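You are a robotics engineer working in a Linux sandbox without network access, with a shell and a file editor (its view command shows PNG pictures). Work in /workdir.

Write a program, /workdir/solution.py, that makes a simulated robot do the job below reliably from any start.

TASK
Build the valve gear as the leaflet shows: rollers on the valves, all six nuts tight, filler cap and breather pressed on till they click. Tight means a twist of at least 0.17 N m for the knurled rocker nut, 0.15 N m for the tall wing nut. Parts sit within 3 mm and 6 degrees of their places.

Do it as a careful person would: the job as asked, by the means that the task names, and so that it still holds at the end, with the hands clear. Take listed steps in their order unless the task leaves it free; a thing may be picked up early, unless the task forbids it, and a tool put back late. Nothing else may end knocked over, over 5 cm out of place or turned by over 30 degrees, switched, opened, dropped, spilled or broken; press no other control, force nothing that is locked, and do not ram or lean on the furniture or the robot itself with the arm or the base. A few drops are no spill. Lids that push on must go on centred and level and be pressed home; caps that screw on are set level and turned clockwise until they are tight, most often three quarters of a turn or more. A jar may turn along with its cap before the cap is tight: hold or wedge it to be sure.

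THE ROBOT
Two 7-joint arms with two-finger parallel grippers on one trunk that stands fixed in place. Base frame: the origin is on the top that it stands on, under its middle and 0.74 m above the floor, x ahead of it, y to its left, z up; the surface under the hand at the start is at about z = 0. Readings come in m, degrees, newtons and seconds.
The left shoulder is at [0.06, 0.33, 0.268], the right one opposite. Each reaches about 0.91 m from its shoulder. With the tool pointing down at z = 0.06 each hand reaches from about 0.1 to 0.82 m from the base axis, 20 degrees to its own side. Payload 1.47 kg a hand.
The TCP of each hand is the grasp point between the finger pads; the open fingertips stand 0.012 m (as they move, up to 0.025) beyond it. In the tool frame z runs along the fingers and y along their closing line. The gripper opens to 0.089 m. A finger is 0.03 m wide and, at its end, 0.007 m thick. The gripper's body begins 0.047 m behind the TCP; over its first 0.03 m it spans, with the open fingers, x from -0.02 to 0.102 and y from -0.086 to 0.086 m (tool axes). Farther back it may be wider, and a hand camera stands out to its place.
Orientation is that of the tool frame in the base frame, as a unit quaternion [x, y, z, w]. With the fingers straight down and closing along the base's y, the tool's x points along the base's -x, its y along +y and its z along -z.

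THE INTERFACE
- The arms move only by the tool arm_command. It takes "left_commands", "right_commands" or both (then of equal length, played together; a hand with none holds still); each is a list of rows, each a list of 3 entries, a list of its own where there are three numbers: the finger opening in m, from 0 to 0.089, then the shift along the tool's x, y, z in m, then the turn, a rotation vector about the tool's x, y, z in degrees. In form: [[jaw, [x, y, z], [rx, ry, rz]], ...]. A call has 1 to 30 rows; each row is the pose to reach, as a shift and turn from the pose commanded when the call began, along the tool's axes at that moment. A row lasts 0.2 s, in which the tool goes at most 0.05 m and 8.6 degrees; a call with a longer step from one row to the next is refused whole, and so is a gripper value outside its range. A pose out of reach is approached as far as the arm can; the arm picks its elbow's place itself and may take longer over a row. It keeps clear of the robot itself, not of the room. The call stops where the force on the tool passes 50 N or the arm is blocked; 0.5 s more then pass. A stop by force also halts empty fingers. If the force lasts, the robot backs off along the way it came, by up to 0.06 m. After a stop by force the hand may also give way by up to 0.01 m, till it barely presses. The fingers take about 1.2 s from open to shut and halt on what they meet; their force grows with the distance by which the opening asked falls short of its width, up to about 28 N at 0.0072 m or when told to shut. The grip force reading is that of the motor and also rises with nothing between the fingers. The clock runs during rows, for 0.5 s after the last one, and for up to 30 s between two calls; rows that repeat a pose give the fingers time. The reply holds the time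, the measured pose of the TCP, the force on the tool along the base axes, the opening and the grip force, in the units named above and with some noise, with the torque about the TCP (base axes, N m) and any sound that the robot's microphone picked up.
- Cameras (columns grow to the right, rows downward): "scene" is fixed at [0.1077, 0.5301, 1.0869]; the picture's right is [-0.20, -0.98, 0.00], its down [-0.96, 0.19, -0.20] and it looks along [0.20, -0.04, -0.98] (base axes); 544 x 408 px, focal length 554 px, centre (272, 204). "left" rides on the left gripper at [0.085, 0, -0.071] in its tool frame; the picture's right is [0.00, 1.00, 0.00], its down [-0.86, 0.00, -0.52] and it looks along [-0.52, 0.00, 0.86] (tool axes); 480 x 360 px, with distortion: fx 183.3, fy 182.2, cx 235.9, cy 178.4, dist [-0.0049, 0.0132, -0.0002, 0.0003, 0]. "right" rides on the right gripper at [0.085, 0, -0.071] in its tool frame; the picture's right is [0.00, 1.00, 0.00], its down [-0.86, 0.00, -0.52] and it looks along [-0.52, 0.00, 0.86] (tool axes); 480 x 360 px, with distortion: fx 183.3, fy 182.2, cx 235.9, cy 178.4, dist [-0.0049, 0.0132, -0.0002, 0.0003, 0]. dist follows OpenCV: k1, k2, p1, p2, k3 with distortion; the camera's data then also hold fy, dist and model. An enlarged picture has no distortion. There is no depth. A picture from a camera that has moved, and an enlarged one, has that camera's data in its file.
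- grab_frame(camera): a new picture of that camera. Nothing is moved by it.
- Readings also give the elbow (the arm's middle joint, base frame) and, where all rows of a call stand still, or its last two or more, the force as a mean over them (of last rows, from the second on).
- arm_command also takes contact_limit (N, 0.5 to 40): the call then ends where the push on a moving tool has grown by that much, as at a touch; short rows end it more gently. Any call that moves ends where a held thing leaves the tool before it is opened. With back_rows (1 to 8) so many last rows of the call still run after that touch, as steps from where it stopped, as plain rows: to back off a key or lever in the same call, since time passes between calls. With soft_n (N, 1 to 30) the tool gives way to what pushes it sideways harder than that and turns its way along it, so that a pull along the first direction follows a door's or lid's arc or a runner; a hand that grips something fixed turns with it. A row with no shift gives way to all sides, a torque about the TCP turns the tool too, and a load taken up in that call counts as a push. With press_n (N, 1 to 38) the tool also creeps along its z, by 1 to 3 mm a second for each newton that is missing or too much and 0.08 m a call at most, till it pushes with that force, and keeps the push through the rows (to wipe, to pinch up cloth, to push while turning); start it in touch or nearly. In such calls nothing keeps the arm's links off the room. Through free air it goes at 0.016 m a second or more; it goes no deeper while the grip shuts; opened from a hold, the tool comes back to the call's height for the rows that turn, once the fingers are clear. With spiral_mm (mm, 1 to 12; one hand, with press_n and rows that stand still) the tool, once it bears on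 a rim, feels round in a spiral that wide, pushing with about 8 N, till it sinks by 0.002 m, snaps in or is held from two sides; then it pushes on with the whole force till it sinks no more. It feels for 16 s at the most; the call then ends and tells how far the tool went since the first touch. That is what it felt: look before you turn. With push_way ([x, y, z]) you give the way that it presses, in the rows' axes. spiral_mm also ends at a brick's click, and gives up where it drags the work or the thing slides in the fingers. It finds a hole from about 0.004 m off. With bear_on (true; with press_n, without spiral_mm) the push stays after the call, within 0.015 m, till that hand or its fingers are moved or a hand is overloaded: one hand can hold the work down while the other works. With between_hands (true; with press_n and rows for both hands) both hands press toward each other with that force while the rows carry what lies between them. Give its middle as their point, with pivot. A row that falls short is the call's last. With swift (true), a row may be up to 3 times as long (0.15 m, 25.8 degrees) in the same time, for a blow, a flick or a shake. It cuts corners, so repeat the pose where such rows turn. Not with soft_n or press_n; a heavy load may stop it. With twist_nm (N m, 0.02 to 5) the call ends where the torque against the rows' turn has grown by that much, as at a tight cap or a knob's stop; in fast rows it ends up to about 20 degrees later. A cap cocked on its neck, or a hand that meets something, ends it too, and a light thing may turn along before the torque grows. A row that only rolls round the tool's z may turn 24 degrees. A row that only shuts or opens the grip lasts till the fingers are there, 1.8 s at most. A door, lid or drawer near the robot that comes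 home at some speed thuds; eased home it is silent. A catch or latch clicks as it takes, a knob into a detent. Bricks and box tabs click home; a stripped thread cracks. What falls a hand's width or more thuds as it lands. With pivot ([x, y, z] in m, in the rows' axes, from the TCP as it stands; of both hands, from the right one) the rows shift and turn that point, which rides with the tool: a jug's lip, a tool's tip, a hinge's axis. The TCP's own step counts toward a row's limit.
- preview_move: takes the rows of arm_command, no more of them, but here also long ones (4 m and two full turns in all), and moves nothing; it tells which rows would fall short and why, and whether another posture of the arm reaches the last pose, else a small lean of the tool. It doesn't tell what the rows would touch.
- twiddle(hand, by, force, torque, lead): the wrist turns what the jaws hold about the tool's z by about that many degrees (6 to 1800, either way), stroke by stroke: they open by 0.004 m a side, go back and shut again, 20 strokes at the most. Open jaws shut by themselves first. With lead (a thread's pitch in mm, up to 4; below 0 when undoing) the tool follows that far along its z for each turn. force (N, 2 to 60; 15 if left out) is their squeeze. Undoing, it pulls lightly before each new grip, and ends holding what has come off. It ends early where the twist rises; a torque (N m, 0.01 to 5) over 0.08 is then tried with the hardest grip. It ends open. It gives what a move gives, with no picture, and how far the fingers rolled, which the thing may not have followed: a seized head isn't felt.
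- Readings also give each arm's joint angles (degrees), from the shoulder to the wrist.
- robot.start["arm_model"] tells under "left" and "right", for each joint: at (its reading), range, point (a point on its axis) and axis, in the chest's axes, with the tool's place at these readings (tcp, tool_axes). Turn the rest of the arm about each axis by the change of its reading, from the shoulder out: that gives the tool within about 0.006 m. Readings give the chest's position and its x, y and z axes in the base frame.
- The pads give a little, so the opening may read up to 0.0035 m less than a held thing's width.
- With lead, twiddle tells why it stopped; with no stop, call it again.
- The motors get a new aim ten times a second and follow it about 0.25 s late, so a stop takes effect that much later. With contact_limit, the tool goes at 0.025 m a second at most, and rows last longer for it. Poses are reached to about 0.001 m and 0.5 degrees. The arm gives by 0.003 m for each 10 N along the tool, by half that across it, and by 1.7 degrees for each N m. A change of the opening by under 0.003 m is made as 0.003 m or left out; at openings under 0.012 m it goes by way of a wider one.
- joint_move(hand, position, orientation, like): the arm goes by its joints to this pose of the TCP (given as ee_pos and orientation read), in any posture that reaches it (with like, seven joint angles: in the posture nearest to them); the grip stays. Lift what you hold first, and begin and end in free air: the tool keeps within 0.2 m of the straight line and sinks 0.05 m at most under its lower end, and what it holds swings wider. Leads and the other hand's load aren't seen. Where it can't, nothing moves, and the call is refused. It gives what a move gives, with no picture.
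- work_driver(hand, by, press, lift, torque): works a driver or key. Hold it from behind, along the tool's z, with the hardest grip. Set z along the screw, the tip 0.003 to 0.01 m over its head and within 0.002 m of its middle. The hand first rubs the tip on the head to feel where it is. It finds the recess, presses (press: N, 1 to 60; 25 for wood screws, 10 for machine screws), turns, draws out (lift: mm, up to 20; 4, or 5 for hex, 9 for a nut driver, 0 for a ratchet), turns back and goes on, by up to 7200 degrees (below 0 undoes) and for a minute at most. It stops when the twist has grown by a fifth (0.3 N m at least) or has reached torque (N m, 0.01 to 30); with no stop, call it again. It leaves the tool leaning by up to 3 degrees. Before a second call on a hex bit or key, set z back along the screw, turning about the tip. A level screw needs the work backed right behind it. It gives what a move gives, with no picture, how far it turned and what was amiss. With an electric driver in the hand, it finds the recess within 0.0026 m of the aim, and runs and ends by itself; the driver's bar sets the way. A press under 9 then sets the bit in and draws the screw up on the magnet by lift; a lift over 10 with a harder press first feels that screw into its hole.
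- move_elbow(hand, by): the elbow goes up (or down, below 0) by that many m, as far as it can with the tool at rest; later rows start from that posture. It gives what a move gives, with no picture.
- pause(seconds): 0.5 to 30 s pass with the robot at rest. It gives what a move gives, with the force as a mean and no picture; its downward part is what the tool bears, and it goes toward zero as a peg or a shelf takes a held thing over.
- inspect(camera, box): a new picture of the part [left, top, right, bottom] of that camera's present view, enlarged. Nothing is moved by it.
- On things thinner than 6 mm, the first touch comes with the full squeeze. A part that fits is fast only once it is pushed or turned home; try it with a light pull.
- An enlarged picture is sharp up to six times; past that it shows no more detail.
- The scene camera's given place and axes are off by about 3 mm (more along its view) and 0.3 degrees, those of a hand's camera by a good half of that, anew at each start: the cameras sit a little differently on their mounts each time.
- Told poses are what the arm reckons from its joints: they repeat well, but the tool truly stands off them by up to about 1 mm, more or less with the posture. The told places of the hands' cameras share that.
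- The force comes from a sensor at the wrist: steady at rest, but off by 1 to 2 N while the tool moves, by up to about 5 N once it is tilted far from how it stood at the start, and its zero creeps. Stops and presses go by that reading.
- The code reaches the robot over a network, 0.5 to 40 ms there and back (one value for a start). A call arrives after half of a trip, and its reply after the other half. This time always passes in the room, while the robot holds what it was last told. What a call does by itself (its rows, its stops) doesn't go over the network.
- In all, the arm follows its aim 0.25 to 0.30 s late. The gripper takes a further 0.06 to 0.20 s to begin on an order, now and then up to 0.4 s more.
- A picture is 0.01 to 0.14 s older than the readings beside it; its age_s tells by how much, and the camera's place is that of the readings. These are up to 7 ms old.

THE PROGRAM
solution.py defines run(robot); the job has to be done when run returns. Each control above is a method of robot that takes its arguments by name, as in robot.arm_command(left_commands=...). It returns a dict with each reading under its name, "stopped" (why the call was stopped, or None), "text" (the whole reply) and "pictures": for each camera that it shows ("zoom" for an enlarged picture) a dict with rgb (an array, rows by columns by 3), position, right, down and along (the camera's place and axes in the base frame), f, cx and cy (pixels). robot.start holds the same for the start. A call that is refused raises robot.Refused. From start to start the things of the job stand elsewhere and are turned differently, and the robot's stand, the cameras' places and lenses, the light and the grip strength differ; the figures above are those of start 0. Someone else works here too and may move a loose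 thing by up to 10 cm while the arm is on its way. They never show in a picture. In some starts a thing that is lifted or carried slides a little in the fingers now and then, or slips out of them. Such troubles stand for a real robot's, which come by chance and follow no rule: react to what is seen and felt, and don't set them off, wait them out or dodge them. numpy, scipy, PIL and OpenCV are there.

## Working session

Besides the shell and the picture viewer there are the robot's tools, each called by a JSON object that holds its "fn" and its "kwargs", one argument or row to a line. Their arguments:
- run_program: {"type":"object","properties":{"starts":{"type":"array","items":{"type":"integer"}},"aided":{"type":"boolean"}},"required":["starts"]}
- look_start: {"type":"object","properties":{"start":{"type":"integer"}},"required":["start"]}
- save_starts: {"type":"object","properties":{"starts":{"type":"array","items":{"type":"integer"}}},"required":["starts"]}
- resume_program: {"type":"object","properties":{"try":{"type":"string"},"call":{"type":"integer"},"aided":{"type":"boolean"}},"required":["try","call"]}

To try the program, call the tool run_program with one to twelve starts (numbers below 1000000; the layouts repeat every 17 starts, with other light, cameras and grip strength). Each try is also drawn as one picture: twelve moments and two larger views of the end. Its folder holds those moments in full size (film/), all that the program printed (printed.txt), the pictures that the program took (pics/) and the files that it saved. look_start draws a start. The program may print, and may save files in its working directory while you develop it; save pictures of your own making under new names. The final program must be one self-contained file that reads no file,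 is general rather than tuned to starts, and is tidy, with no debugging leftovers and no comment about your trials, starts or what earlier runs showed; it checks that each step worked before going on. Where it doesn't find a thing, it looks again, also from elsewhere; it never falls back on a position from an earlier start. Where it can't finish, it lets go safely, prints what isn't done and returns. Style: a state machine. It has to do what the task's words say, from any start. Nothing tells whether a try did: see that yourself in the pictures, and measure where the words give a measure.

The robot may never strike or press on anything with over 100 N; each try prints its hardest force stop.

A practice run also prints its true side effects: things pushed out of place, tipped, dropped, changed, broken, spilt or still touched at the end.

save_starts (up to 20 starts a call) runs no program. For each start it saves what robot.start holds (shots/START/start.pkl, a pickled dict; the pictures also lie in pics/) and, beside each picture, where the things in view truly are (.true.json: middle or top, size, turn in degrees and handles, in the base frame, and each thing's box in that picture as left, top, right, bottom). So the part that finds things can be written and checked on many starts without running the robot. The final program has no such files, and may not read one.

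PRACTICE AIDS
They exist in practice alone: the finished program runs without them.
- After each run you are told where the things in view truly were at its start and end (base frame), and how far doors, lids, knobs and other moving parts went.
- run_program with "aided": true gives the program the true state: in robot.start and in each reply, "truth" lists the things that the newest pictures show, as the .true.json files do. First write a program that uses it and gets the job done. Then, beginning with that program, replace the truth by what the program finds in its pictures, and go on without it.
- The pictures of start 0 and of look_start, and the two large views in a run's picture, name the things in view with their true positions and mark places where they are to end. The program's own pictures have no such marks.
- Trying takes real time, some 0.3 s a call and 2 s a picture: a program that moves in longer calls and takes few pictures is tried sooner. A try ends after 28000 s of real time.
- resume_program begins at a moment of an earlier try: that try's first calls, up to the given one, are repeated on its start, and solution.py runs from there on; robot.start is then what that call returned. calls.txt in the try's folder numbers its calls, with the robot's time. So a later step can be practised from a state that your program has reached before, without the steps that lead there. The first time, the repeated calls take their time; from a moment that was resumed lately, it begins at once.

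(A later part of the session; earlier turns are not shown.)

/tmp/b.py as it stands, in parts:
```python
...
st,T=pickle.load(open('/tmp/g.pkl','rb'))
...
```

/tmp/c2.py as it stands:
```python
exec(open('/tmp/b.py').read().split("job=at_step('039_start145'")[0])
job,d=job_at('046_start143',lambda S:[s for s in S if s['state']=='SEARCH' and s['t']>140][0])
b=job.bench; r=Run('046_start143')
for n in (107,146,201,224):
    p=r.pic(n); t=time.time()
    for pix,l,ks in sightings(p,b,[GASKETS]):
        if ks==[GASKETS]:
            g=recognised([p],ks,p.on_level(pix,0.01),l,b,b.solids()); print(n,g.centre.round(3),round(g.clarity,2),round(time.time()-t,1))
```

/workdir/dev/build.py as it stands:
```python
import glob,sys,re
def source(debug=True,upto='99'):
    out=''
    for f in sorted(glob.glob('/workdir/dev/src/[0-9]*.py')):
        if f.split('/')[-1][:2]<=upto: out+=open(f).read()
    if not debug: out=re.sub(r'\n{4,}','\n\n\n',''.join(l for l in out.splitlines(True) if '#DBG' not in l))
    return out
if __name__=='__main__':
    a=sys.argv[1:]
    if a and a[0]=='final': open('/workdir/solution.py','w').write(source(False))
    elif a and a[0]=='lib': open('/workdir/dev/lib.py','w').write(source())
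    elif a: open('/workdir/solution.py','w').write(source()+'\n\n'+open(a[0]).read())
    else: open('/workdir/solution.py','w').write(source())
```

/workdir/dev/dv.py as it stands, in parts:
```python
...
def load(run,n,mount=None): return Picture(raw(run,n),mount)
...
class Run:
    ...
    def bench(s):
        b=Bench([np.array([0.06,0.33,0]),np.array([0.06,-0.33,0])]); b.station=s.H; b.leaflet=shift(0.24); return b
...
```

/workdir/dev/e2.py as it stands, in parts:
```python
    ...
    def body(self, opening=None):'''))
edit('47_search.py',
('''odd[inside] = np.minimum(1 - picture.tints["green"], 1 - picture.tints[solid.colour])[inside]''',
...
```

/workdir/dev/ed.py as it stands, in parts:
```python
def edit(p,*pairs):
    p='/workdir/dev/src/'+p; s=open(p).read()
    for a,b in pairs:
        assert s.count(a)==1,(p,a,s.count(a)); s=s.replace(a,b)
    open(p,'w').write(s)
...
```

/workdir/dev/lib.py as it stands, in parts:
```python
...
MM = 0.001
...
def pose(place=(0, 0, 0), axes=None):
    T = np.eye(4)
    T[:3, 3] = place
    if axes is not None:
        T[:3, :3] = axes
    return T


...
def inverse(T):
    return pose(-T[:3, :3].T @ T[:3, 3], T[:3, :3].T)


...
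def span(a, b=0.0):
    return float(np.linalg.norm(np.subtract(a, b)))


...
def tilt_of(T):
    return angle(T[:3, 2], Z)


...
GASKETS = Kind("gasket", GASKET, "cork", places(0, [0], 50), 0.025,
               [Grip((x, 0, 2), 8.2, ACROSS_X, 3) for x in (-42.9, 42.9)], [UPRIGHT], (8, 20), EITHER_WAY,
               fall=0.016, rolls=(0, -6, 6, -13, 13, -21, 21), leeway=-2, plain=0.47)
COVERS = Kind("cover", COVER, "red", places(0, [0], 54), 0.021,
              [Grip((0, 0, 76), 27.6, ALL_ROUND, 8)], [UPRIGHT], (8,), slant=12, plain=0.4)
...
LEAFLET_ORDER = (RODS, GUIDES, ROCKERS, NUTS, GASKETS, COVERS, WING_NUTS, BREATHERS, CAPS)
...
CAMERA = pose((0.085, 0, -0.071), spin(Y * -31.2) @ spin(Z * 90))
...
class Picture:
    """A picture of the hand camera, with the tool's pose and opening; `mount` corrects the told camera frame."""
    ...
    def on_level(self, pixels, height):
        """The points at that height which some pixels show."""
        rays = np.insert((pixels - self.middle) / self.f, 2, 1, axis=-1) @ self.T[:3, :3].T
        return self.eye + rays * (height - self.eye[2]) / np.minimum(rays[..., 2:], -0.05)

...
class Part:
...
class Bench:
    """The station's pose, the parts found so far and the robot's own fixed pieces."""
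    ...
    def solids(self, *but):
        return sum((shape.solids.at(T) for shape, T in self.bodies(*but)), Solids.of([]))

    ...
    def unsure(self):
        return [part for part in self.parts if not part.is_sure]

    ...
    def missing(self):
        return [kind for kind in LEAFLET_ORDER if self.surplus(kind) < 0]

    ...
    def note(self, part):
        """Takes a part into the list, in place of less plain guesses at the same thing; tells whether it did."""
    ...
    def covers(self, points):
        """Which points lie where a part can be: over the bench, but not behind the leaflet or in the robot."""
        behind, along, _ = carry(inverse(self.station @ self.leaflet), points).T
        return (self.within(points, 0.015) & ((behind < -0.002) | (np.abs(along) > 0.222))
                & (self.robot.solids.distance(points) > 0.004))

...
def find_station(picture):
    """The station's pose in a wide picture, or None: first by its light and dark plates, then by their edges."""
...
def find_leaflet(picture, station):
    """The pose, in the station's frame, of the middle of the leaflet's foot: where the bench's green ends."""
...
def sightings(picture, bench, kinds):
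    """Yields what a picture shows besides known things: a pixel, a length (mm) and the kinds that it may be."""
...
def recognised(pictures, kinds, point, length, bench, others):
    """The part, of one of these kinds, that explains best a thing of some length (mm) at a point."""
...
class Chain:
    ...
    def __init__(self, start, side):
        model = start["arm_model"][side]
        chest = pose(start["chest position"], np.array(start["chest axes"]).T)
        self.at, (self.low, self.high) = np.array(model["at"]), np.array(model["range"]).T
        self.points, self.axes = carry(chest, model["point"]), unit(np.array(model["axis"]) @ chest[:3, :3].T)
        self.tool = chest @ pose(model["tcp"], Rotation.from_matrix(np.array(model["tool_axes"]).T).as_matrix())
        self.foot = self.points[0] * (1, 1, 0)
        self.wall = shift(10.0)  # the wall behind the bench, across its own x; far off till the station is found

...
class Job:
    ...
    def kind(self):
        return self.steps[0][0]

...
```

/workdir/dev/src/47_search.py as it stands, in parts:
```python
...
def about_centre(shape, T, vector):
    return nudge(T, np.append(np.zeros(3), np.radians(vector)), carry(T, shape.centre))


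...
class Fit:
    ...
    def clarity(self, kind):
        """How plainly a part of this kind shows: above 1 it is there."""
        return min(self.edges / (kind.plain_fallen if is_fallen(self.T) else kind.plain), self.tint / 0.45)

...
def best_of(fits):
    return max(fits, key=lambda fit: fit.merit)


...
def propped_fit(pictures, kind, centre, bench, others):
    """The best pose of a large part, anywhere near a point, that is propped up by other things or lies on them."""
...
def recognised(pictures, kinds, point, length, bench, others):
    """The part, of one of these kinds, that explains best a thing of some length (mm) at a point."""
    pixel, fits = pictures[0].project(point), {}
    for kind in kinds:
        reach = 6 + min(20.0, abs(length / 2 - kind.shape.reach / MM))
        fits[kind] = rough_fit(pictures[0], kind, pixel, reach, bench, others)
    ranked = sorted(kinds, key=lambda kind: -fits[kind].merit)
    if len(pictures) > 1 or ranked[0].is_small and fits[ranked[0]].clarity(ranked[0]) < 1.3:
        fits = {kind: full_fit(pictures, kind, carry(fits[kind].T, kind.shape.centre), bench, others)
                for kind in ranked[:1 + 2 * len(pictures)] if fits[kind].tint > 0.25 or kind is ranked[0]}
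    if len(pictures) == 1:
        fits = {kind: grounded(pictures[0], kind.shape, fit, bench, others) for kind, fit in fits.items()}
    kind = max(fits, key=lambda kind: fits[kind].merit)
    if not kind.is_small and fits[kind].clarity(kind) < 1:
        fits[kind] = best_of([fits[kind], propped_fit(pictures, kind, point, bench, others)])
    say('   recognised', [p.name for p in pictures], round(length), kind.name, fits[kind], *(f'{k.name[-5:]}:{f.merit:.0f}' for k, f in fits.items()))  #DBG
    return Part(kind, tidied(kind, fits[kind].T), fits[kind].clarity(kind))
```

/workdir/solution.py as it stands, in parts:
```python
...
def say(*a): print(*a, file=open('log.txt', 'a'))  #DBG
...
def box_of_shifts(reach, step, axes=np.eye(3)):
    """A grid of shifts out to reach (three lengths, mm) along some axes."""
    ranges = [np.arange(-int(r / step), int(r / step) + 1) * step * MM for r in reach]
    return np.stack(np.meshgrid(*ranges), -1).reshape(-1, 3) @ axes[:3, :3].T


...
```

```bash
cd /workdir; ls runs/043_start162/pics | head -8; cat > /tmp/w.py <<'E'
from dv import *
import dv
def fpic(f,width=0.089):
    j=json.load(open(f[:-4]+'.json')); j['rgb']=np.array(Image.open(f).convert('RGB'))
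    cam=pose(j['position'],np.array([j['right'],j['down'],j['along']]).T)
    u,_,vt=np.linalg.svd(cam[:3,:3]); cam[:3,:3]=u@vt
    p=Picture(j,cam@inverse(CAMERA),width,pose()); p.name=f[-12:]; return p
dv.say=lambda *a:None
half=int(sys.argv[1])
for d in sorted(glob.glob('runs/04[13]_*')+glob.glob('runs/039_*'))[half::2]:
    fs=[f for f in sorted(glob.glob(d+'/pics/*left.png')) if '000_' not in f]
    w=fpic(fs[0]); st=find_station(w)
    if st is None: print(d,'no station'); continue
    b=Bench([np.array([0.06,0.33,0]),np.array([0.06,-0.33,0])]); b.station=st; b.leaflet=find_leaflet(w,st)
    b.parts=[Part(kind, b.station @ home) for kind in LEAFLET_ORDER for home in kind.homes]
    tried=[];more=True;out=[];t=time.time()
    while more:
        more=False
        for pixel,length,choice in list(sightings(w,b,[COVERS,GASKETS])):
            point=w.on_level(pixel,0.01)
            if (not choice or not b.covers(point[None])[0] or any(span(pixel, at) < 4 and set(choice) <= set(o) for at, o in tried)): continue
            tried.append((pixel,choice))
            part=recognised([w],choice,point,length,b,b.solids(*b.unsure()))
            n=b.note(part); more|=n and part.is_sure
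            out.append(f'{part.kind.name} {(part.centre/MM).round().astype(int).tolist()} t{tilt_of(part.T):.0f} c{part.clarity:.2f} {"+" if n else "-"}')
    print(d[5:],round(time.time()-t,1),'; '.join(out),flush=True)
E
(timeout 200 ./py /tmp/w.py 0 > /tmp/w0.txt 2>&1 &) ; timeout 200 ./py /tmp/w.py 1 > /tmp/w1.txt 2>&1; sleep 3; cat /tmp/w0.txt /tmp/w1.txt | cut -c1-220
```

```text
000_left.json
000_left.png
000_right.json
000_right.png
000_scene.json
000_scene.png
008_left.json
008_left.png
039_start141 8.3 cover [436, 34, 46] t3 c1.22 +; gasket [450, 377, 9] t1 c1.70 +; gasket [322, -144, 71] t32 c1.00 +
039_start143 8.2 cover [409, 199, 47] t3 c1.30 +; gasket [448, 580, 11] t1 c1.60 +; gasket [335, 54, 149] t37 c0.85 +
039_start145 8.2 cover [387, 329, 42] t1 c1.33 +; gasket [401, 733, 8] t1 c1.71 +; gasket [311, 160, 126] t46 c0.78 +
039_start147 8.0 cover [399, 172, 44] t3 c1.26 +; gasket [396, 533, 10] t1 c1.75 +; gasket [297, 34, 148] t38 c0.77 +
041_start149 8.3 cover [445, 283, 46] t4 c1.06 +; gasket [443, 658, 9] t1 c1.46 +; gasket [320, 131, 148] t45 c0.83 +
041_start151 8.1 cover [452, 316, 44] t4 c1.11 +; gasket [451, 680, 9] t1 c1.64 +; gasket [323, 97, 75] t40 c0.72 +
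041_start153 8.2 cover [451, 331, 46] t4 c1.16 +; gasket [451, 682, 9] t1 c1.60 +; gasket [310, 103, 69] t43 c0.73 +
041_start155 4.2 cover [352, -108, 47] t1 c1.34 +; gasket [400, 229, 8] t1 c1.76 +
043_start157 8.3 cover [414, 254, 45] t3 c1.05 +; gasket [395, 578, 8] t3 c1.51 +; gasket [273, 45, 69] t32 c0.66 +
043_start159 8.2 cover [428, 177, 47] t4 c1.07 +; gasket [452, 579, 7] t1 c1.41 +; gasket [346, 47, 135] t37 c0.88 +
043_start161 8.1 cover [450, 99, 45] t3 c1.23 +; gasket [449, 480, 12] t1 c1.59 +; gasket [348, -71, 73] t31 c0.74 +
043_start163 8.0 cover [426, 384, 45] t3 c1.30 +; gasket [451, 680, 8] t1 c1.64 +; gasket [300, 117, 123] t42 c0.81 +
043_start165 8.2 cover [432, -114, 45] t2 c1.27 +; gasket [449, 276, 14] t1 c1.53 +; gasket [358, -241, 75] t31 c0.84 +
039_start142 8.3 cover [427, 179, 46] t3 c1.14 +; gasket [449, 582, 9] t1 c1.54 +; gasket [323, 47, 131] t36 c0.83 +
039_start144 8.6 cover [453, 97, 46] t4 c1.40 +; gasket [452, 479, 13] t1 c1.67 +; gasket [324, -25, 113] t71 c0.62 +
039_start146 8.3 cover [424, 385, 45] t3 c1.26 +; gasket [447, 681, 9] t1 c1.55 +; gasket [315, 91, 72] t36 c0.71 +
039_start148 8.7 cover [429, -107, 46] t4 c1.31 +; gasket [448, 277, 5] t0 c1.60 +; gasket [356, -231, 76] t32 c0.84 +
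041_start150 8.4 cover [452, 319, 44] t3 c1.20 +; gasket [452, 684, 10] t1 c1.65 +; gasket [314, 106, 87] t42 c0.70 +
041_start152 8.2 cover [416, 29, 47] t3 c1.28 +; gasket [452, 377, 9] t1 c1.60 +; gasket [344, -109, 104] t60 c0.66 +
041_start154 8.5 cover [447, 200, 47] t5 c1.24 +; gasket [421, 615, 13] t5 c1.41 +; gasket [348, 47, 127] t40 c0.59 -
041_start156 13.8 cover [430, 335, 44] t4 c1.09 +; gasket [450, 682, 9] t1 c1.47 +; gasket [298, 105, 69] t33 c1.08 +; gasket [309, 121, 108] t47 c0.71 -
043_start158 8.5 cover [441, 33, 48] t5 c1.18 +; gasket [452, 375, 10] t1 c1.54 +; gasket [334, -123, 101] t60 c0.67 +
043_start160 8.5 cover [410, 201, 48] t4 c1.19 +; gasket [452, 580, 9] t1 c1.35 +; gasket [337, 55, 143] t38 c0.94 +
043_start162 8.0 cover [388, 330, 41] t1 c1.23 +; gasket [403, 734, 10] t1 c1.66 +; gasket [303, 160, 125] t47 c0.75 +
043_start164 8.0 cover [400, 166, 44] t2 c1.32 +; gasket [398, 528, 10] t1 c1.72 +; gasket [296, 29, 149] t38 c0.76 +
043_start166 8.3 cover [445, 285, 46] t4 c1.12 +; gasket [444, 659, 9] t1 c1.59 +; gasket [318, 129, 142] t45 c0.88 +
```

```bash
cd /workdir; cat > /tmp/e.py <<'E'
from ed import *
edit('47_search.py',
("""    if not kind.is_small and fits[kind].clarity(kind) < 1:
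        fits[kind] = best_of([fits[kind], propped_fit(pictures, kind, point, bench, others)])
""","""    if not kind.is_small and kind in bench.missing() and fits[kind].clarity(kind) < 1:
        propped = propped_fit(pictures, kind, point, bench, others)
        if propped.clarity(kind) > 1.2:
            fits[kind] = propped
"""))
E
cd dev; PYTHONPATH=. python3 /tmp/e.py; cd ..; python3 dev/build.py lib
(timeout 200 ./py /tmp/w.py 0 > /tmp/w0.txt 2>&1 &) ; timeout 200 ./py /tmp/w.py 1 > /tmp/w1.txt 2>&1; ./py /tmp/c2.py 2>&1 | cut -c1-200 | grep -v recog; cat /tmp/w0.txt /tmp/w1.txt | cut -c1-220 | awk -F';' '{print $1";"$3";"$4}' | cut -c1-130; python3 dev/build.py final; python3 dev/lint.py
```

```text
107 [0.394 0.424 0.01 ] 1.11 0.8
146 [0.401 0.541 0.006] 0.69 3.9
201 [0.399 0.424 0.047] 1.55 3.5
224 [0.4   0.425 0.046] 1.36 3.4
039_start141 5.0 cover [436, 34, 46] t3 c1.22 +; gasket [300, -161, 8] t1 c0.20 -;
039_start143 4.6 cover [409, 199, 47] t3 c1.30 +; gasket [288, 47, 5] t0 c0.01 -;
039_start145 4.0 cover [387, 329, 42] t1 c1.33 +; gasket [276, 208, 2] t0 c0.02 -;
039_start147 4.1 cover [399, 172, 44] t3 c1.26 +; gasket [225, 2, 1] t0 c0.01 -;
041_start149 4.2 cover [445, 283, 46] t4 c1.06 +; gasket [330, 153, 3] t1 c0.00 -;
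041_start151 4.0 cover [452, 316, 44] t4 c1.11 +; gasket [348, 147, 2] t0 c0.00 -;
041_start153 4.5 cover [451, 331, 46] t4 c1.16 +; gasket [348, 150, 2] t0 c0.00 -;
041_start155 4.1 cover [352, -108, 47] t1 c1.34 +;;
043_start157 4.3 cover [414, 254, 45] t3 c1.05 +; gasket [281, 100, 4] t6 c0.01 -;
043_start159 4.5 cover [428, 177, 47] t4 c1.07 +; gasket [333, 47, 2] t1 c0.01 -;
043_start161 4.4 cover [450, 99, 45] t3 c1.23 +; gasket [332, -49, 2] t0 c0.03 -;
043_start163 4.5 cover [426, 384, 45] t3 c1.30 +; gasket [331, 148, 1] t0 c0.00 -;
043_start165 4.5 cover [432, -114, 45] t2 c1.27 +; gasket [350, -248, 8] t7 c0.13 -;
039_start142 4.5 cover [427, 179, 46] t3 c1.14 +; gasket [329, 50, 2] t0 c0.00 -;
039_start144 4.7 cover [453, 97, 46] t4 c1.40 +; gasket [291, -46, 5] t0 c0.11 -;
039_start146 4.4 cover [424, 385, 45] t3 c1.26 +; gasket [333, 146, 1] t1 c0.00 -;
039_start148 4.6 cover [429, -107, 46] t4 c1.31 +; gasket [327, -194, 24] t2 c0.24 -;
041_start150 4.4 cover [452, 319, 44] t3 c1.20 +; gasket [347, 152, 1] t0 c0.00 -;
041_start152 4.3 cover [416, 29, 47] t3 c1.28 +; gasket [334, -156, 4] t1 c0.09 -;
041_start154 4.3 cover [447, 200, 47] t5 c1.24 +; gasket [328, 51, 4] t3 c0.01 -;
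041_start156 4.5 cover [430, 335, 44] t4 c1.09 +; gasket [297, 181, 5] t1 c0.02 -;
043_start158 4.7 cover [441, 33, 48] t5 c1.18 +; gasket [312, -163, 8] t1 c0.05 -;
043_start160 4.5 cover [410, 201, 48] t4 c1.19 +; gasket [325, 51, 0] t0 c0.03 -;
043_start162 4.1 cover [388, 330, 41] t1 c1.23 +; gasket [322, 201, 3] t0 c0.08 -;
043_start164 3.8 cover [400, 166, 44] t2 c1.32 +; gasket [226, -2, 2] t0 c0.03 -;
043_start166 4.3 cover [445, 285, 46] t4 c1.12 +; gasket [384, 152, 2] t0 c0.07 -;
unused globals []
unused methods ['get_ready', 'search', 'identify', 'choose', 'measure', 'plan', 'drag', 'pick', 'fit', 'fasten', 'leave', 'slip_out', 'twiddle', 'strokes', 'press', 'check', 'recover', 'finish']
long lines [1139]
```

```bash
cd /workdir; sed -n 1139p solution.py | awk '{print length($0)}'; sed -n 1139p solution.py; cat dev/lint.py | grep -n long
```

```text
127
    poses = [about_centre(shape, T, T[:3, :3] @ vector) for _, T in guesses[:4] for vector in box_of_shifts((5, 5, 5), 5) / MM]
20:print('long lines',[i+1 for i,l in enumerate(src.split('\n')) if len(l)>125 and '#DBG' not in l])
```

```bash
cd /workdir; cat > /tmp/e.py <<'E'
from ed import *
edit('47_search.py',
("""    poses = [about_centre(shape, T, T[:3, :3] @ vector) for _, T in guesses[:4] for vector in box_of_shifts((5, 5, 5), 5) / MM]
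""","""    nudges = box_of_shifts((5, 5, 5), 5) / MM
    poses = [about_centre(shape, T, T[:3, :3] @ vector) for _, T in guesses[:4] for vector in nudges]
"""))
E
cd dev; PYTHONPATH=. python3 /tmp/e.py; cd ..; python3 dev/build.py lib; ./py /tmp/c2.py 2>&1 | grep -v recog | cut -c1-100; python3 dev/build.py final; python3 dev/lint.py | cut -c1-100; grep -c "DBG\|say(" solution.py; cp solution.py dev/final_047.py; rm -rf dev/src_047; cp -r dev/src dev/src_047; diff <(cat dev/final_043.py) solution.py | grep -c '^[<>]'
```

```text
107 [0.394 0.424 0.01 ] 1.11 0.8
146 [0.401 0.541 0.006] 0.69 3.7
201 [0.399 0.424 0.047] 1.55 3.3
224 [0.4   0.425 0.046] 1.36 3.2
unused globals []
unused methods ['get_ready', 'search', 'identify', 'choose', 'measure', 'plan', 'drag', 'pick', 'fit
long lines []
0
63
```

{"fn": "run_program", "kwargs": {
  "starts": [167,168,169,170,171,172,173,174,175,176]
}}

```text
start 167: the program ran to its end; ended at 2067 s after 850 calls; force stops 0; side effects: none; picture: runs/047_start167/film.png
truly, at the start (base frame, m): pushrod middle [0.326, 0.331, 0.039], turned -90.0 degrees; rocker arm middle [0.269, 0.687, 0.014], turned -1.0 degrees; pushrod middle [0.326, 0.291, 0.039], turned -90.0 degrees; rocker arm middle [0.28, 0.779, 0.014], turned -21.0 degrees; pushrod middle [0.326, 0.251, 0.039], turned -90.0 degrees; rocker arm middle [0.436, 0.525, 0.01], turned 130.0 degrees; pushrod middle [0.326, 0.211, 0.039], turned -90.0 degrees; rocker arm middle [0.176, 0.43, 0.01], turned -94.0 degrees; pushrod guide middle [0.174, 0.553, 0.005], turned -37.0 degrees; pushrod guide middle [0.375, 0.353, 0.005], turned 79.0 degrees; cork gasket middle [0.45, 0.678, 0.014], turned -90.0 degrees; clear rocker cover middle [0.45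, 0.318, 0.043], turned -90.0 degrees; knurled rocker nut middle [0.14, 0.633, 0.008], turned 168.0 degrees; knurled rocker nut middle [0.044, 0.768, 0.008], turned 151.0 degrees; knurled rocker nut middle [0.112, 0.761, 0.008], turned 112.0 degrees; knurled rocker nut middle [0.192, 0.354, 0.008], turned -62.0 degrees
truly, at the end (base frame, m): pushrod middle [0.315, 0.553, 0.049], turned -52.0 degrees; rocker arm middle [0.291, 0.513, 0.088], turned -90.0 degrees; pushrod middle [0.315, 0.513, 0.049], turned -55.0 degrees; rocker arm middle [0.29, 0.553, 0.088], turned -90.0 degrees; rocker arm middle [0.291, 0.433, 0.088], turned -90.0 degrees; pushrod middle [0.315, 0.432, 0.049], turned 41.0 degrees; rocker arm middle [0.291, 0.473, 0.088], turned -90.0 degrees; pushrod guide middle [0.315, 0.453, 0.055], turned 90.0 degrees; pushrod guide middle [0.315, 0.533, 0.055], turned 90.0 degrees; cork gasket middle [0.29, 0.492, 0.052], turned 90.0 degrees; clear rocker cover middle [0.29, 0.493, 0.097], turned -90.0 degrees; knurled rocker nut middle [0.29, 0.473, 0.101], turned 150.0 degrees; knurled rocker nut middle [0.29, 0.433, 0.101], turned -155.0 degrees; knurled rocker nut middle [0.29, 0.513, 0.101], turned 112.0 degrees; knurled rocker nut middle [0.29, 0.553, 0.101], turned 89.0 degrees; tall wing nut middle [0.29, 0.589, 0.098], turned 75.0 degrees
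Setback in PICK: the rocker did not come up

start 168: the program ran to its end; ended at 1907 s after 810 calls; force stops 0; side effects: none; picture: runs/047_start168/film.png
truly, at the start (base frame, m): pushrod middle [0.326, 0.331, 0.039], turned -90.0 degrees; rocker arm middle [0.277, 0.749, 0.015], turned -124.0 degrees; pushrod middle [0.326, 0.291, 0.039], turned -90.0 degrees; rocker arm middle [0.136, 0.668, 0.01], turned -16.0 degrees; pushrod middle [0.326, 0.251, 0.039], turned -90.0 degrees; rocker arm middle [0.051, 0.749, 0.01], turned -149.0 degrees; pushrod middle [0.326, 0.211, 0.039], turned -90.0 degrees; rocker arm middle [0.349, 0.811, 0.01], turned -153.0 degrees; pushrod guide middle [0.187, 0.388, 0.005], turned 121.0 degrees; pushrod guide middle [0.48, 0.504, 0.005], turned -70.0 degrees; cork gasket middle [0.45, 0.678, 0.014], turned -90.0 degrees; clear rocker cover middle [0.45, 0.318, 0.043], turned -90.0 degrees; knurled rocker nut middle [0.168, 0.529, 0.008], turned -139.0 degrees; knurled rocker nut middle [0.024, 0.616, 0.008], turned -53.0 degrees; knurled rocker nut middle [0.39, 0.491, 0.008], turned 26.0 degrees; knurled rocker nut middle [0.373, 0.697, 0.008], turned -13.0 degrees
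truly, at the end (base frame, m): rocker arm middle [0.29, 0.513, 0.088], turned -90.0 degrees; rocker arm middle [0.291, 0.473, 0.088], turned -90.0 degrees; rocker arm middle [0.29, 0.433, 0.088], turned -90.0 degrees; pushrod middle [0.315, 0.433, 0.049], turned -21.0 degrees; rocker arm middle [0.29, 0.553, 0.088], turned -90.0 degrees; pushrod guide middle [0.315, 0.533, 0.055], turned 90.0 degrees; pushrod guide middle [0.316, 0.453, 0.055], turned -90.0 degrees; cork gasket middle [0.29, 0.492, 0.052], turned 90.0 degrees; clear rocker cover middle [0.29, 0.492, 0.097], turned -90.0 degrees; knurled rocker nut middle [0.29, 0.553, 0.101], turned 31.0 degrees; knurled rocker nut middle [0.29, 0.433, 0.101], turned -30.0 degrees; knurled rocker nut middle [0.29, 0.513, 0.101], turned 83.0 degrees; knurled rocker nut middle [0.29, 0.473, 0.101], turned 36.0 degrees; tall wing nut middle [0.29, 0.589, 0.098], turned -102.0 degrees; tall wing nut middle [0.29, 0.397, 0.098], turned -61.0 degrees; oil filler cap middle [0.29, 0.492, 0.14], turned -43.0 degrees
Setback in PICK: the pushrod guide does not show in the fingers

start 169: the program ran to its end; ended at 2031 s after 883 calls; force stops 0; side effects: none; picture: runs/047_start169/film.png
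truly, at the start (base frame, m): pushrod middle [0.326, 0.031, 0.039], turned -90.0 degrees; rocker arm middle [0.21, 0.411, 0.01], turned -5.0 degrees; pushrod middle [0.326, -0.009, 0.039], turned -90.0 degrees; rocker arm middle [0.183, 0.506, 0.01], turned -70.0 degrees; pushrod middle [0.326, -0.049, 0.039], turned -90.0 degrees; rocker arm middle [0.194, 0.158, 0.01], turned -138.0 degrees; pushrod middle [0.326, -0.089, 0.039], turned -90.0 degrees; rocker arm middle [0.13, 0.423, 0.01], turned -166.0 degrees; pushrod guide middle [0.455, 0.211, 0.005], turned -111.0 degrees; pushrod guide middle [0.382, 0.179, 0.005], turned -153.0 degrees; cork gasket middle [0.45, 0.378, 0.014], turned -90.0 degrees; clear rocker cover middle [0.414, 0.028, 0.043], turned -82.0 degrees; knurled rocker nut middle [0.37, 0.394, 0.009], turned -104.0 degrees; knurled rocker nut middle [0.21, 0.228, 0.011], turned 89.0 degrees; knurled rocker nut middle [0.179, 0.252, 0.008], turned -3.0 degrees; knurled rocker nut middle [0.403, 0.234, 0.008], turned 180.0 degrees
truly, at the end (base frame, m): pushrod middle [0.315, 0.253, 0.049], turned -72.0 degrees; rocker arm middle [0.29, 0.173, 0.088], turned -90.0 degrees; pushrod middle [0.315, 0.213, 0.049], turned -135.0 degrees; rocker arm middle [0.291, 0.252, 0.088], turned -90.0 degrees; pushrod middle [0.315, 0.172, 0.049], turned 116.0 degrees; rocker arm middle [0.291, 0.213, 0.088], turned -90.0 degrees; pushrod middle [0.315, 0.133, 0.049], turned -156.0 degrees; rocker arm middle [0.29, 0.132, 0.088], turned -90.0 degrees; pushrod guide middle [0.316, 0.153, 0.055], turned -90.0 degrees; pushrod guide middle [0.316, 0.232, 0.055], turned 90.0 degrees; cork gasket middle [0.29, 0.193, 0.052], turned 90.0 degrees; clear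 rocker cover middle [0.29, 0.193, 0.097], turned -90.0 degrees; knurled rocker nut middle [0.29, 0.213, 0.101], turned 135.0 degrees; knurled rocker nut middle [0.29, 0.253, 0.101], turned -95.0 degrees; knurled rocker nut middle [0.29, 0.173, 0.101], turned -88.0 degrees; knurled rocker nut middle [0.29, 0.133, 0.101], turned -137.0 degrees

start 170: the program ran to its end; ended at 1954 s after 831 calls; force stops 1, the hardest at 50 N; side effects: none; picture: runs/047_start170/film.png
truly, at the start (base frame, m): pushrod middle [0.326, 0.33, 0.039], turned -90.0 degrees; rocker arm middle [0.149, 0.518, 0.01], turned 73.0 degrees; pushrod middle [0.326, 0.29, 0.039], turned -90.0 degrees; rocker arm middle [0.169, 0.434, 0.01], turned 106.0 degrees; pushrod middle [0.326, 0.25, 0.039], turned -90.0 degrees; rocker arm middle [0.347, 0.757, 0.018], turned -178.0 degrees; pushrod middle [0.326, 0.21, 0.039], turned -90.0 degrees; rocker arm middle [0.16, 0.661, 0.01], turned -102.0 degrees; pushrod guide middle [0.419, 0.496, 0.005], turned -39.0 degrees; pushrod guide middle [0.485, 0.507, 0.005], turned -98.0 degrees; cork gasket middle [0.45, 0.677, 0.014], turned -90.0 degrees; clear rocker cover middle [0.449, 0.33, 0.043], turned 81.0 degrees; knurled rocker nut middle [0.165, 0.588, 0.008], turned -62.0 degrees; knurled rocker nut middle [0.124, 0.716, 0.008], turned -72.0 degrees; knurled rocker nut middle [0.277, 0.734, 0.012], turned -64.0 degrees; knurled rocker nut middle [0.274, 0.68, 0.012], turned 73.0 degrees
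truly, at the end (base frame, m): rocker arm middle [0.29, 0.553, 0.088], turned -90.0 degrees; rocker arm middle [0.29, 0.432, 0.088], turned -89.0 degrees; rocker arm middle [0.291, 0.513, 0.088], turned -90.0 degrees; pushrod middle [0.315, 0.433, 0.049], turned 59.0 degrees; rocker arm middle [0.29, 0.473, 0.088], turned -90.0 degrees; pushrod guide middle [0.316, 0.452, 0.055], turned -90.0 degrees; pushrod guide middle [0.314, 0.533, 0.055], turned -90.0 degrees; cork gasket middle [0.291, 0.493, 0.052], turned -90.0 degrees; clear rocker cover middle [0.29, 0.493, 0.097], turned -90.0 degrees; knurled rocker nut middle [0.29, 0.473, 0.101], turned 58.0 degrees; knurled rocker nut middle [0.29, 0.432, 0.101], turned -90.0 degrees; knurled rocker nut middle [0.29, 0.513, 0.101], turned -24.0 degrees; knurled rocker nut middle [0.29, 0.553, 0.101], turned 113.0 degrees; tall wing nut middle [0.29, 0.588, 0.098], turned -79.0 degrees; tall wing nut middle [0.29, 0.396, 0.098], turned -73.0 degrees; oil filler cap middle [0.29, 0.493, 0.14], turned -104.0 degrees
Setback in PICK: the fingers did not close on the rocker
Setback in FASTEN: the knurled nut is not tight yet: the force on the tool passed its limit at 50 N (the readings are from after the stop); the commanded pose is now the measured one

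start 171: the program ran to its end; ended at 2000 s after 855 calls; force stops 0; side effects: none; picture: runs/047_start171/film.png
truly, at the start (base frame, m): pushrod middle [0.326, 0.23, 0.039], turned -90.0 degrees; rocker arm middle [0.296, 0.718, 0.01], turned -92.0 degrees; pushrod middle [0.326, 0.19, 0.039], turned -90.0 degrees; rocker arm middle [0.117, 0.477, 0.01], turned -42.0 degrees; pushrod middle [0.326, 0.15, 0.039], turned -90.0 degrees; rocker arm middle [0.273, 0.642, 0.014], turned -26.0 degrees; pushrod middle [0.326, 0.11, 0.039], turned -90.0 degrees; rocker arm middle [0.145, 0.717, 0.01], turned -107.0 degrees; pushrod guide middle [0.135, 0.243, 0.005], turned -96.0 degrees; pushrod guide middle [0.386, 0.439, 0.005], turned 122.0 degrees; cork gasket middle [0.424, 0.613, 0.01], turned -84.0 degrees; clear rocker cover middle [0.448, 0.2, 0.043], turned -87.0 degrees; knurled rocker nut middle [0.054, 0.604, 0.008], turned -79.0 degrees; knurled rocker nut middle [0.42, 0.356, 0.008], turned -93.0 degrees; knurled rocker nut middle [0.164, 0.309, 0.008], turned 62.0 degrees; knurled rocker nut middle [0.183, 0.398, 0.008], turned -103.0 degrees
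truly, at the end (base frame, m): pushrod middle [0.315, 0.453, 0.049], turned 11.0 degrees; rocker arm middle [0.29, 0.413, 0.088], turned -90.0 degrees; pushrod middle [0.315, 0.413, 0.049], turned 94.0 degrees; rocker arm middle [0.291, 0.373, 0.088], turned -90.0 degrees; pushrod middle [0.315, 0.373, 0.049], turned -91.0 degrees; rocker arm middle [0.291, 0.453, 0.088], turned -90.0 degrees; pushrod middle [0.315, 0.333, 0.049], turned -95.0 degrees; rocker arm middle [0.291, 0.332, 0.088], turned -90.0 degrees; pushrod guide middle [0.316, 0.432, 0.055], turned 90.0 degrees; pushrod guide middle [0.316, 0.352, 0.055], turned 90.0 degrees; cork gasket middle [0.291, 0.393, 0.052], turned -90.0 degrees; clear rocker cover middle [0.29, 0.393, 0.097], turned -90.0 degrees; knurled rocker nut middle [0.29, 0.373, 0.101], turned -153.0 degrees; knurled rocker nut middle [0.29, 0.333, 0.101], turned -50.0 degrees; knurled rocker nut middle [0.29, 0.412, 0.101], turned -19.0 degrees; knurled rocker nut middle [0.29, 0.453, 0.101], turned -12.0 degrees

start 172: the program ran to its end; ended at 2024 s after 883 calls; force stops 1, the hardest at 50 N; side effects: none; picture: runs/047_start172/film.png
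truly, at the start (base frame, m): pushrod middle [0.276, -0.119, 0.039], turned -90.0 degrees; rocker arm middle [0.277, 0.358, 0.01], turned -94.0 degrees; pushrod middle [0.276, -0.159, 0.039], turned -90.0 degrees; rocker arm middle [0.17, 0.225, 0.013], turned -75.0 degrees; pushrod middle [0.276, -0.199, 0.039], turned -90.0 degrees; rocker arm middle [0.129, -0.033, 0.01], turned -75.0 degrees; pushrod middle [0.276, -0.239, 0.039], turned -90.0 degrees; rocker arm middle [0.098, 0.131, 0.01], turned -65.0 degrees; pushrod guide middle [0.364, 0.035, 0.005], turned 7.0 degrees; pushrod guide middle [0.475, -0.232, 0.005], turned 86.0 degrees; cork gasket middle [0.4, 0.228, 0.014], turned -90.0 degrees; clear rocker cover middle [0.352, -0.117, 0.043], turned 94.0 degrees; knurled rocker nut middle [0.385, 0.079, 0.008], turned -38.0 degrees; knurled rocker nut middle [0.175, 0.277, 0.012], turned 60.0 degrees; knurled rocker nut middle [0.017, 0.099, 0.008], turned 54.0 degrees; knurled rocker nut middle [0.167, 0.335, 0.008], turned -95.0 degrees
truly, at the end (base frame, m): pushrod middle [0.265, 0.102, 0.049], turned -123.0 degrees; rocker arm middle [0.241, 0.022, 0.088], turned -90.0 degrees; pushrod middle [0.265, 0.062, 0.049], turned 176.0 degrees; rocker arm middle [0.24, 0.102, 0.088], turned -90.0 degrees; pushrod middle [0.265, 0.022, 0.049], turned 117.0 degrees; rocker arm middle [0.241, 0.062, 0.088], turned -90.0 degrees; pushrod middle [0.265, -0.017, 0.049], turned -144.0 degrees; rocker arm middle [0.24, -0.018, 0.088], turned -90.0 degrees; pushrod guide middle [0.266, 0.082, 0.055], turned 90.0 degrees; pushrod guide middle [0.265, 0.002, 0.055], turned -90.0 degrees; cork gasket middle [0.241, 0.042, 0.052], turned 90.0 degrees; clear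 rocker cover middle [0.239, 0.042, 0.097], turned -90.0 degrees; knurled rocker nut middle [0.24, 0.023, 0.101], turned -3.0 degrees; knurled rocker nut middle [0.24, -0.017, 0.101], turned -21.0 degrees; knurled rocker nut middle [0.24, 0.063, 0.101], turned -165.0 degrees; knurled rocker nut middle [0.24, 0.103, 0.101], turned 31.0 degrees
Setback in FASTEN: the knurled nut is not tight yet: the force on the tool passed its limit at 50 N (the readings are from after the stop); the commanded pose is now the measured one
Setback in PICK: the arm fell short by 0.024 m: None
Setback in PICK: the arm fell short by 0.026 m: None

start 173: the program ran to its end; ended at 2087 s after 913 calls; force stops 0; side effects: none; picture: runs/047_start173/film.png
truly, at the start (base frame, m): pushrod middle [0.326, 0.33, 0.039], turned -90.0 degrees; rocker arm middle [0.281, 0.738, 0.017], turned -81.0 degrees; pushrod middle [0.326, 0.29, 0.039], turned -90.0 degrees; rocker arm middle [0.127, 0.668, 0.01], turned 58.0 degrees; pushrod middle [0.326, 0.25, 0.039], turned -90.0 degrees; rocker arm middle [0.343, 0.618, 0.013], turned -108.0 degrees; pushrod middle [0.326, 0.21, 0.039], turned -90.0 degrees; rocker arm middle [0.156, 0.764, 0.01], turned 42.0 degrees; pushrod guide middle [0.38, 0.499, 0.005], turned -157.0 degrees; pushrod guide middle [0.473, 0.514, 0.005], turned -66.0 degrees; cork gasket middle [0.45, 0.677, 0.014], turned -90.0 degrees; clear rocker cover middle [0.431, 0.335, 0.043], turned -82.0 degrees; knurled rocker nut middle [0.368, 0.549, 0.008], turned -126.0 degrees; knurled rocker nut middle [0.075, 0.567, 0.008], turned -60.0 degrees; knurled rocker nut middle [0.173, 0.511, 0.008], turned -45.0 degrees; knurled rocker nut middle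 [0.402, 0.815, 0.008], turned -80.0 degrees
truly, at the end (base frame, m): pushrod middle [0.315, 0.553, 0.049], turned -69.0 degrees; rocker arm middle [0.291, 0.513, 0.088], turned -90.0 degrees; rocker arm middle [0.291, 0.432, 0.088], turned -90.0 degrees; rocker arm middle [0.291, 0.553, 0.088], turned -90.0 degrees; pushrod middle [0.315, 0.433, 0.049], turned -24.0 degrees; rocker arm middle [0.291, 0.472, 0.088], turned -90.0 degrees; pushrod guide middle [0.314, 0.533, 0.055], turned -90.0 degrees; pushrod guide middle [0.316, 0.453, 0.055], turned -90.0 degrees; cork gasket middle [0.291, 0.493, 0.052], turned 90.0 degrees; clear rocker cover middle [0.29, 0.492, 0.097], turned -90.0 degrees; knurled rocker nut middle [0.29, 0.553, 0.101], turned 37.0 degrees; knurled rocker nut middle [0.29, 0.433, 0.101], turned 45.0 degrees; knurled rocker nut middle [0.29, 0.472, 0.101], turned 121.0 degrees; knurled rocker nut middle [0.29, 0.513, 0.101], turned -121.0 degrees; tall wing nut middle [0.29, 0.589, 0.098], turned -82.0 degrees; tall wing nut middle [0.29, 0.396, 0.098], turned -72.0 degrees
Setback in PICK: the arm fell short by 0.000 m: stopped in row 2 (left hand): the held thing left the tool; the commanded pose is now the measured one
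Setback in PICK: the arm fell short by 0.001 m: stopped in row 2 (left hand): the held thing left the tool; the commanded pose is now the measured one
Setback in FIT: the gasket has slipped

start 174: the program ran to its end; ended at 2256 s after 1007 calls; force stops 0; side effects: none; picture: runs/047_start174/film.png
truly, at the start (base frame, m): pushrod middle [0.276, 0.28, 0.039], turned -90.0 degrees; rocker arm middle [0.113, 0.696, 0.01], turned 74.0 degrees; pushrod middle [0.276, 0.24, 0.039], turned -90.0 degrees; rocker arm middle [0.191, 0.761, 0.01], turned 86.0 degrees; pushrod middle [0.276, 0.2, 0.039], turned -90.0 degrees; rocker arm middle [0.411, 0.417, 0.011], turned -110.0 degrees; pushrod middle [0.276, 0.16, 0.039], turned -90.0 degrees; rocker arm middle [0.068, 0.502, 0.01], turned 109.0 degrees; pushrod guide middle [0.359, 0.441, 0.005], turned -116.0 degrees; pushrod guide middle [0.437, 0.42, 0.005], turned -117.0 degrees; cork gasket middle [0.392, 0.575, 0.01], turned 79.0 degrees; clear rocker cover middle [0.412, 0.253, 0.043], turned -90.0 degrees; knurled rocker nut middle [0.33, 0.725, 0.011], turned 90.0 degrees; knurled rocker nut middle [0.125, 0.401, 0.008], turned -99.0 degrees; knurled rocker nut middle [0.302, 0.442, 0.008], turned 173.0 degrees; knurled rocker nut middle [0.049, 0.591, 0.008], turned 157.0 degrees
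truly, at the end (base frame, m): rocker arm middle [0.24, 0.423, 0.088], turned -90.0 degrees; pushrod middle [0.265, 0.463, 0.049], turned -20.0 degrees; rocker arm middle [0.241, 0.463, 0.088], turned -90.0 degrees; pushrod middle [0.265, 0.422, 0.049], turned -158.0 degrees; rocker arm middle [0.24, 0.503, 0.088], turned -90.0 degrees; pushrod middle [0.265, 0.383, 0.049], turned -67.0 degrees; rocker arm middle [0.24, 0.383, 0.088], turned -90.0 degrees; pushrod guide middle [0.266, 0.403, 0.055], turned -90.0 degrees; pushrod guide middle [0.266, 0.483, 0.055], turned 90.0 degrees; cork gasket middle [0.24, 0.443, 0.052], turned 90.0 degrees; clear rocker cover middle [0.24, 0.443, 0.097], turned -90.0 degrees; knurled rocker nut middle [0.24, 0.462, 0.101], turned 62.0 degrees; knurled rocker nut middle [0.24, 0.502, 0.101], turned 3.0 degrees; knurled rocker nut middle [0.24, 0.422, 0.101], turned -84.0 degrees; knurled rocker nut middle [0.24, 0.382, 0.101], turned 160.0 degrees; tall wing nut middle [0.24, 0.539, 0.098], turned 62.0 degrees
Setback in FIT: the pushrod does not go home
Setback in FIT: the pushrod does not go home
Setback in PICK: the arm fell short by 0.024 m: None
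Setback in PICK: the knurled nut is no longer where it was

start 175: the program ran to its end; ended at 2164 s after 964 calls; force stops 0; side effects: none; picture: runs/047_start175/film.png
truly, at the start (base frame, m): pushrod middle [0.326, 0.03, 0.039], turned -90.0 degrees; rocker arm middle [0.224, 0.223, 0.013], turned -19.0 degrees; pushrod middle [0.326, -0.01, 0.039], turned -90.0 degrees; rocker arm middle [0.328, 0.435, 0.018], turned -90.0 degrees; pushrod middle [0.326, -0.05, 0.039], turned -90.0 degrees; rocker arm middle [0.116, 0.237, 0.01], turned -57.0 degrees; pushrod middle [0.326, -0.09, 0.039], turned -90.0 degrees; rocker arm middle [0.089, 0.123, 0.01], turned -34.0 degrees; pushrod guide middle [0.461, 0.208, 0.005], turned -2.0 degrees; pushrod guide middle [0.375, 0.238, 0.005], turned 175.0 degrees; cork gasket middle [0.45, 0.377, 0.014], turned -90.0 degrees; clear rocker cover middle [0.439, 0.035, 0.043], turned -91.0 degrees; knurled rocker nut middle [0.276, 0.384, 0.012], turned 23.0 degrees; knurled rocker nut middle [0.366, 0.186, 0.008], turned 67.0 degrees; knurled rocker nut middle [0.148, 0.486, 0.008], turned -113.0 degrees; knurled rocker nut middle [0.181, 0.378, 0.008], turned 175.0 degrees
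truly, at the end (base frame, m): pushrod middle [0.315, 0.252, 0.049], turned -73.0 degrees; rocker arm middle [0.291, 0.212, 0.088], turned -90.0 degrees; pushrod middle [0.315, 0.213, 0.049], turned -75.0 degrees; rocker arm middle [0.291, 0.253, 0.088], turned -90.0 degrees; pushrod middle [0.315, 0.172, 0.049], turned -104.0 degrees; rocker arm middle [0.291, 0.173, 0.088], turned -90.0 degrees; pushrod middle [0.315, 0.132, 0.049], turned -126.0 degrees; rocker arm middle [0.29, 0.133, 0.088], turned -90.0 degrees; pushrod guide middle [0.316, 0.152, 0.055], turned 90.0 degrees; pushrod guide middle [0.316, 0.232, 0.055], turned 90.0 degrees; cork gasket middle [0.291, 0.193, 0.052], turned 90.0 degrees; clear rocker cover middle [0.29, 0.192, 0.097], turned -90.0 degrees; knurled rocker nut middle [0.29, 0.172, 0.101], turned 36.0 degrees; knurled rocker nut middle [0.29, 0.253, 0.101], turned 58.0 degrees; knurled rocker nut middle [0.29, 0.132, 0.101], turned -120.0 degrees; knurled rocker nut middle [0.29, 0.212, 0.101], turned -159.0 degrees
Setback in FASTEN: the knurled nut is not tight yet: the grip shut on nothing

start 176: the program ran to its end; ended at 1960 s after 842 calls; force stops 0; side effects: none; picture: runs/047_start176/film.png
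truly, at the start (base frame, m): pushrod middle [0.326, 0.231, 0.039], turned -90.0 degrees; rocker arm middle [0.35, 0.696, 0.013], turned -179.0 degrees; pushrod middle [0.326, 0.191, 0.039], turned -90.0 degrees; rocker arm middle [0.155, 0.692, 0.01], turned -39.0 degrees; pushrod middle [0.326, 0.151, 0.039], turned -90.0 degrees; rocker arm middle [0.134, 0.527, 0.01], turned -136.0 degrees; pushrod middle [0.326, 0.111, 0.039], turned -90.0 degrees; rocker arm middle [0.265, 0.531, 0.012], turned 79.0 degrees; pushrod guide middle [0.187, 0.305, 0.005], turned 141.0 degrees; pushrod guide middle [0.49, 0.419, 0.005], turned 56.0 degrees; cork gasket middle [0.45, 0.578, 0.014], turned -90.0 degrees; clear rocker cover middle [0.426, 0.177, 0.043], turned -76.0 degrees; knurled rocker nut middle [0.333, 0.523, 0.008], turned -83.0 degrees; knurled rocker nut middle [0.141, 0.629, 0.008], turned -49.0 degrees; knurled rocker nut middle [0.267, 0.586, 0.012], turned -87.0 degrees; knurled rocker nut middle [0.365, 0.478, 0.008], turned 90.0 degrees
truly, at the end (base frame, m): pushrod middle [0.315, 0.453, 0.049], turned 18.0 degrees; rocker arm middle [0.29, 0.452, 0.088], turned -90.0 degrees; pushrod middle [0.314, 0.413, 0.049], turned 89.0 degrees; rocker arm middle [0.29, 0.372, 0.088], turned -90.0 degrees; pushrod middle [0.315, 0.373, 0.049], turned -88.0 degrees; rocker arm middle [0.291, 0.333, 0.088], turned -90.0 degrees; pushrod middle [0.314, 0.332, 0.049], turned -130.0 degrees; rocker arm middle [0.291, 0.413, 0.088], turned -90.0 degrees; pushrod guide middle [0.315, 0.433, 0.055], turned 90.0 degrees; pushrod guide middle [0.314, 0.352, 0.055], turned 91.0 degrees; cork gasket middle [0.29, 0.393, 0.052], turned 90.0 degrees; clear rocker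 cover middle [0.29, 0.392, 0.097], turned -90.0 degrees; knurled rocker nut middle [0.29, 0.413, 0.101], turned -109.0 degrees; knurled rocker nut middle [0.29, 0.333, 0.101], turned -139.0 degrees; knurled rocker nut middle [0.29, 0.453, 0.101], turned -30.0 degrees; knurled rocker nut middle [0.29, 0.373, 0.101], turned 75.0 degrees
```

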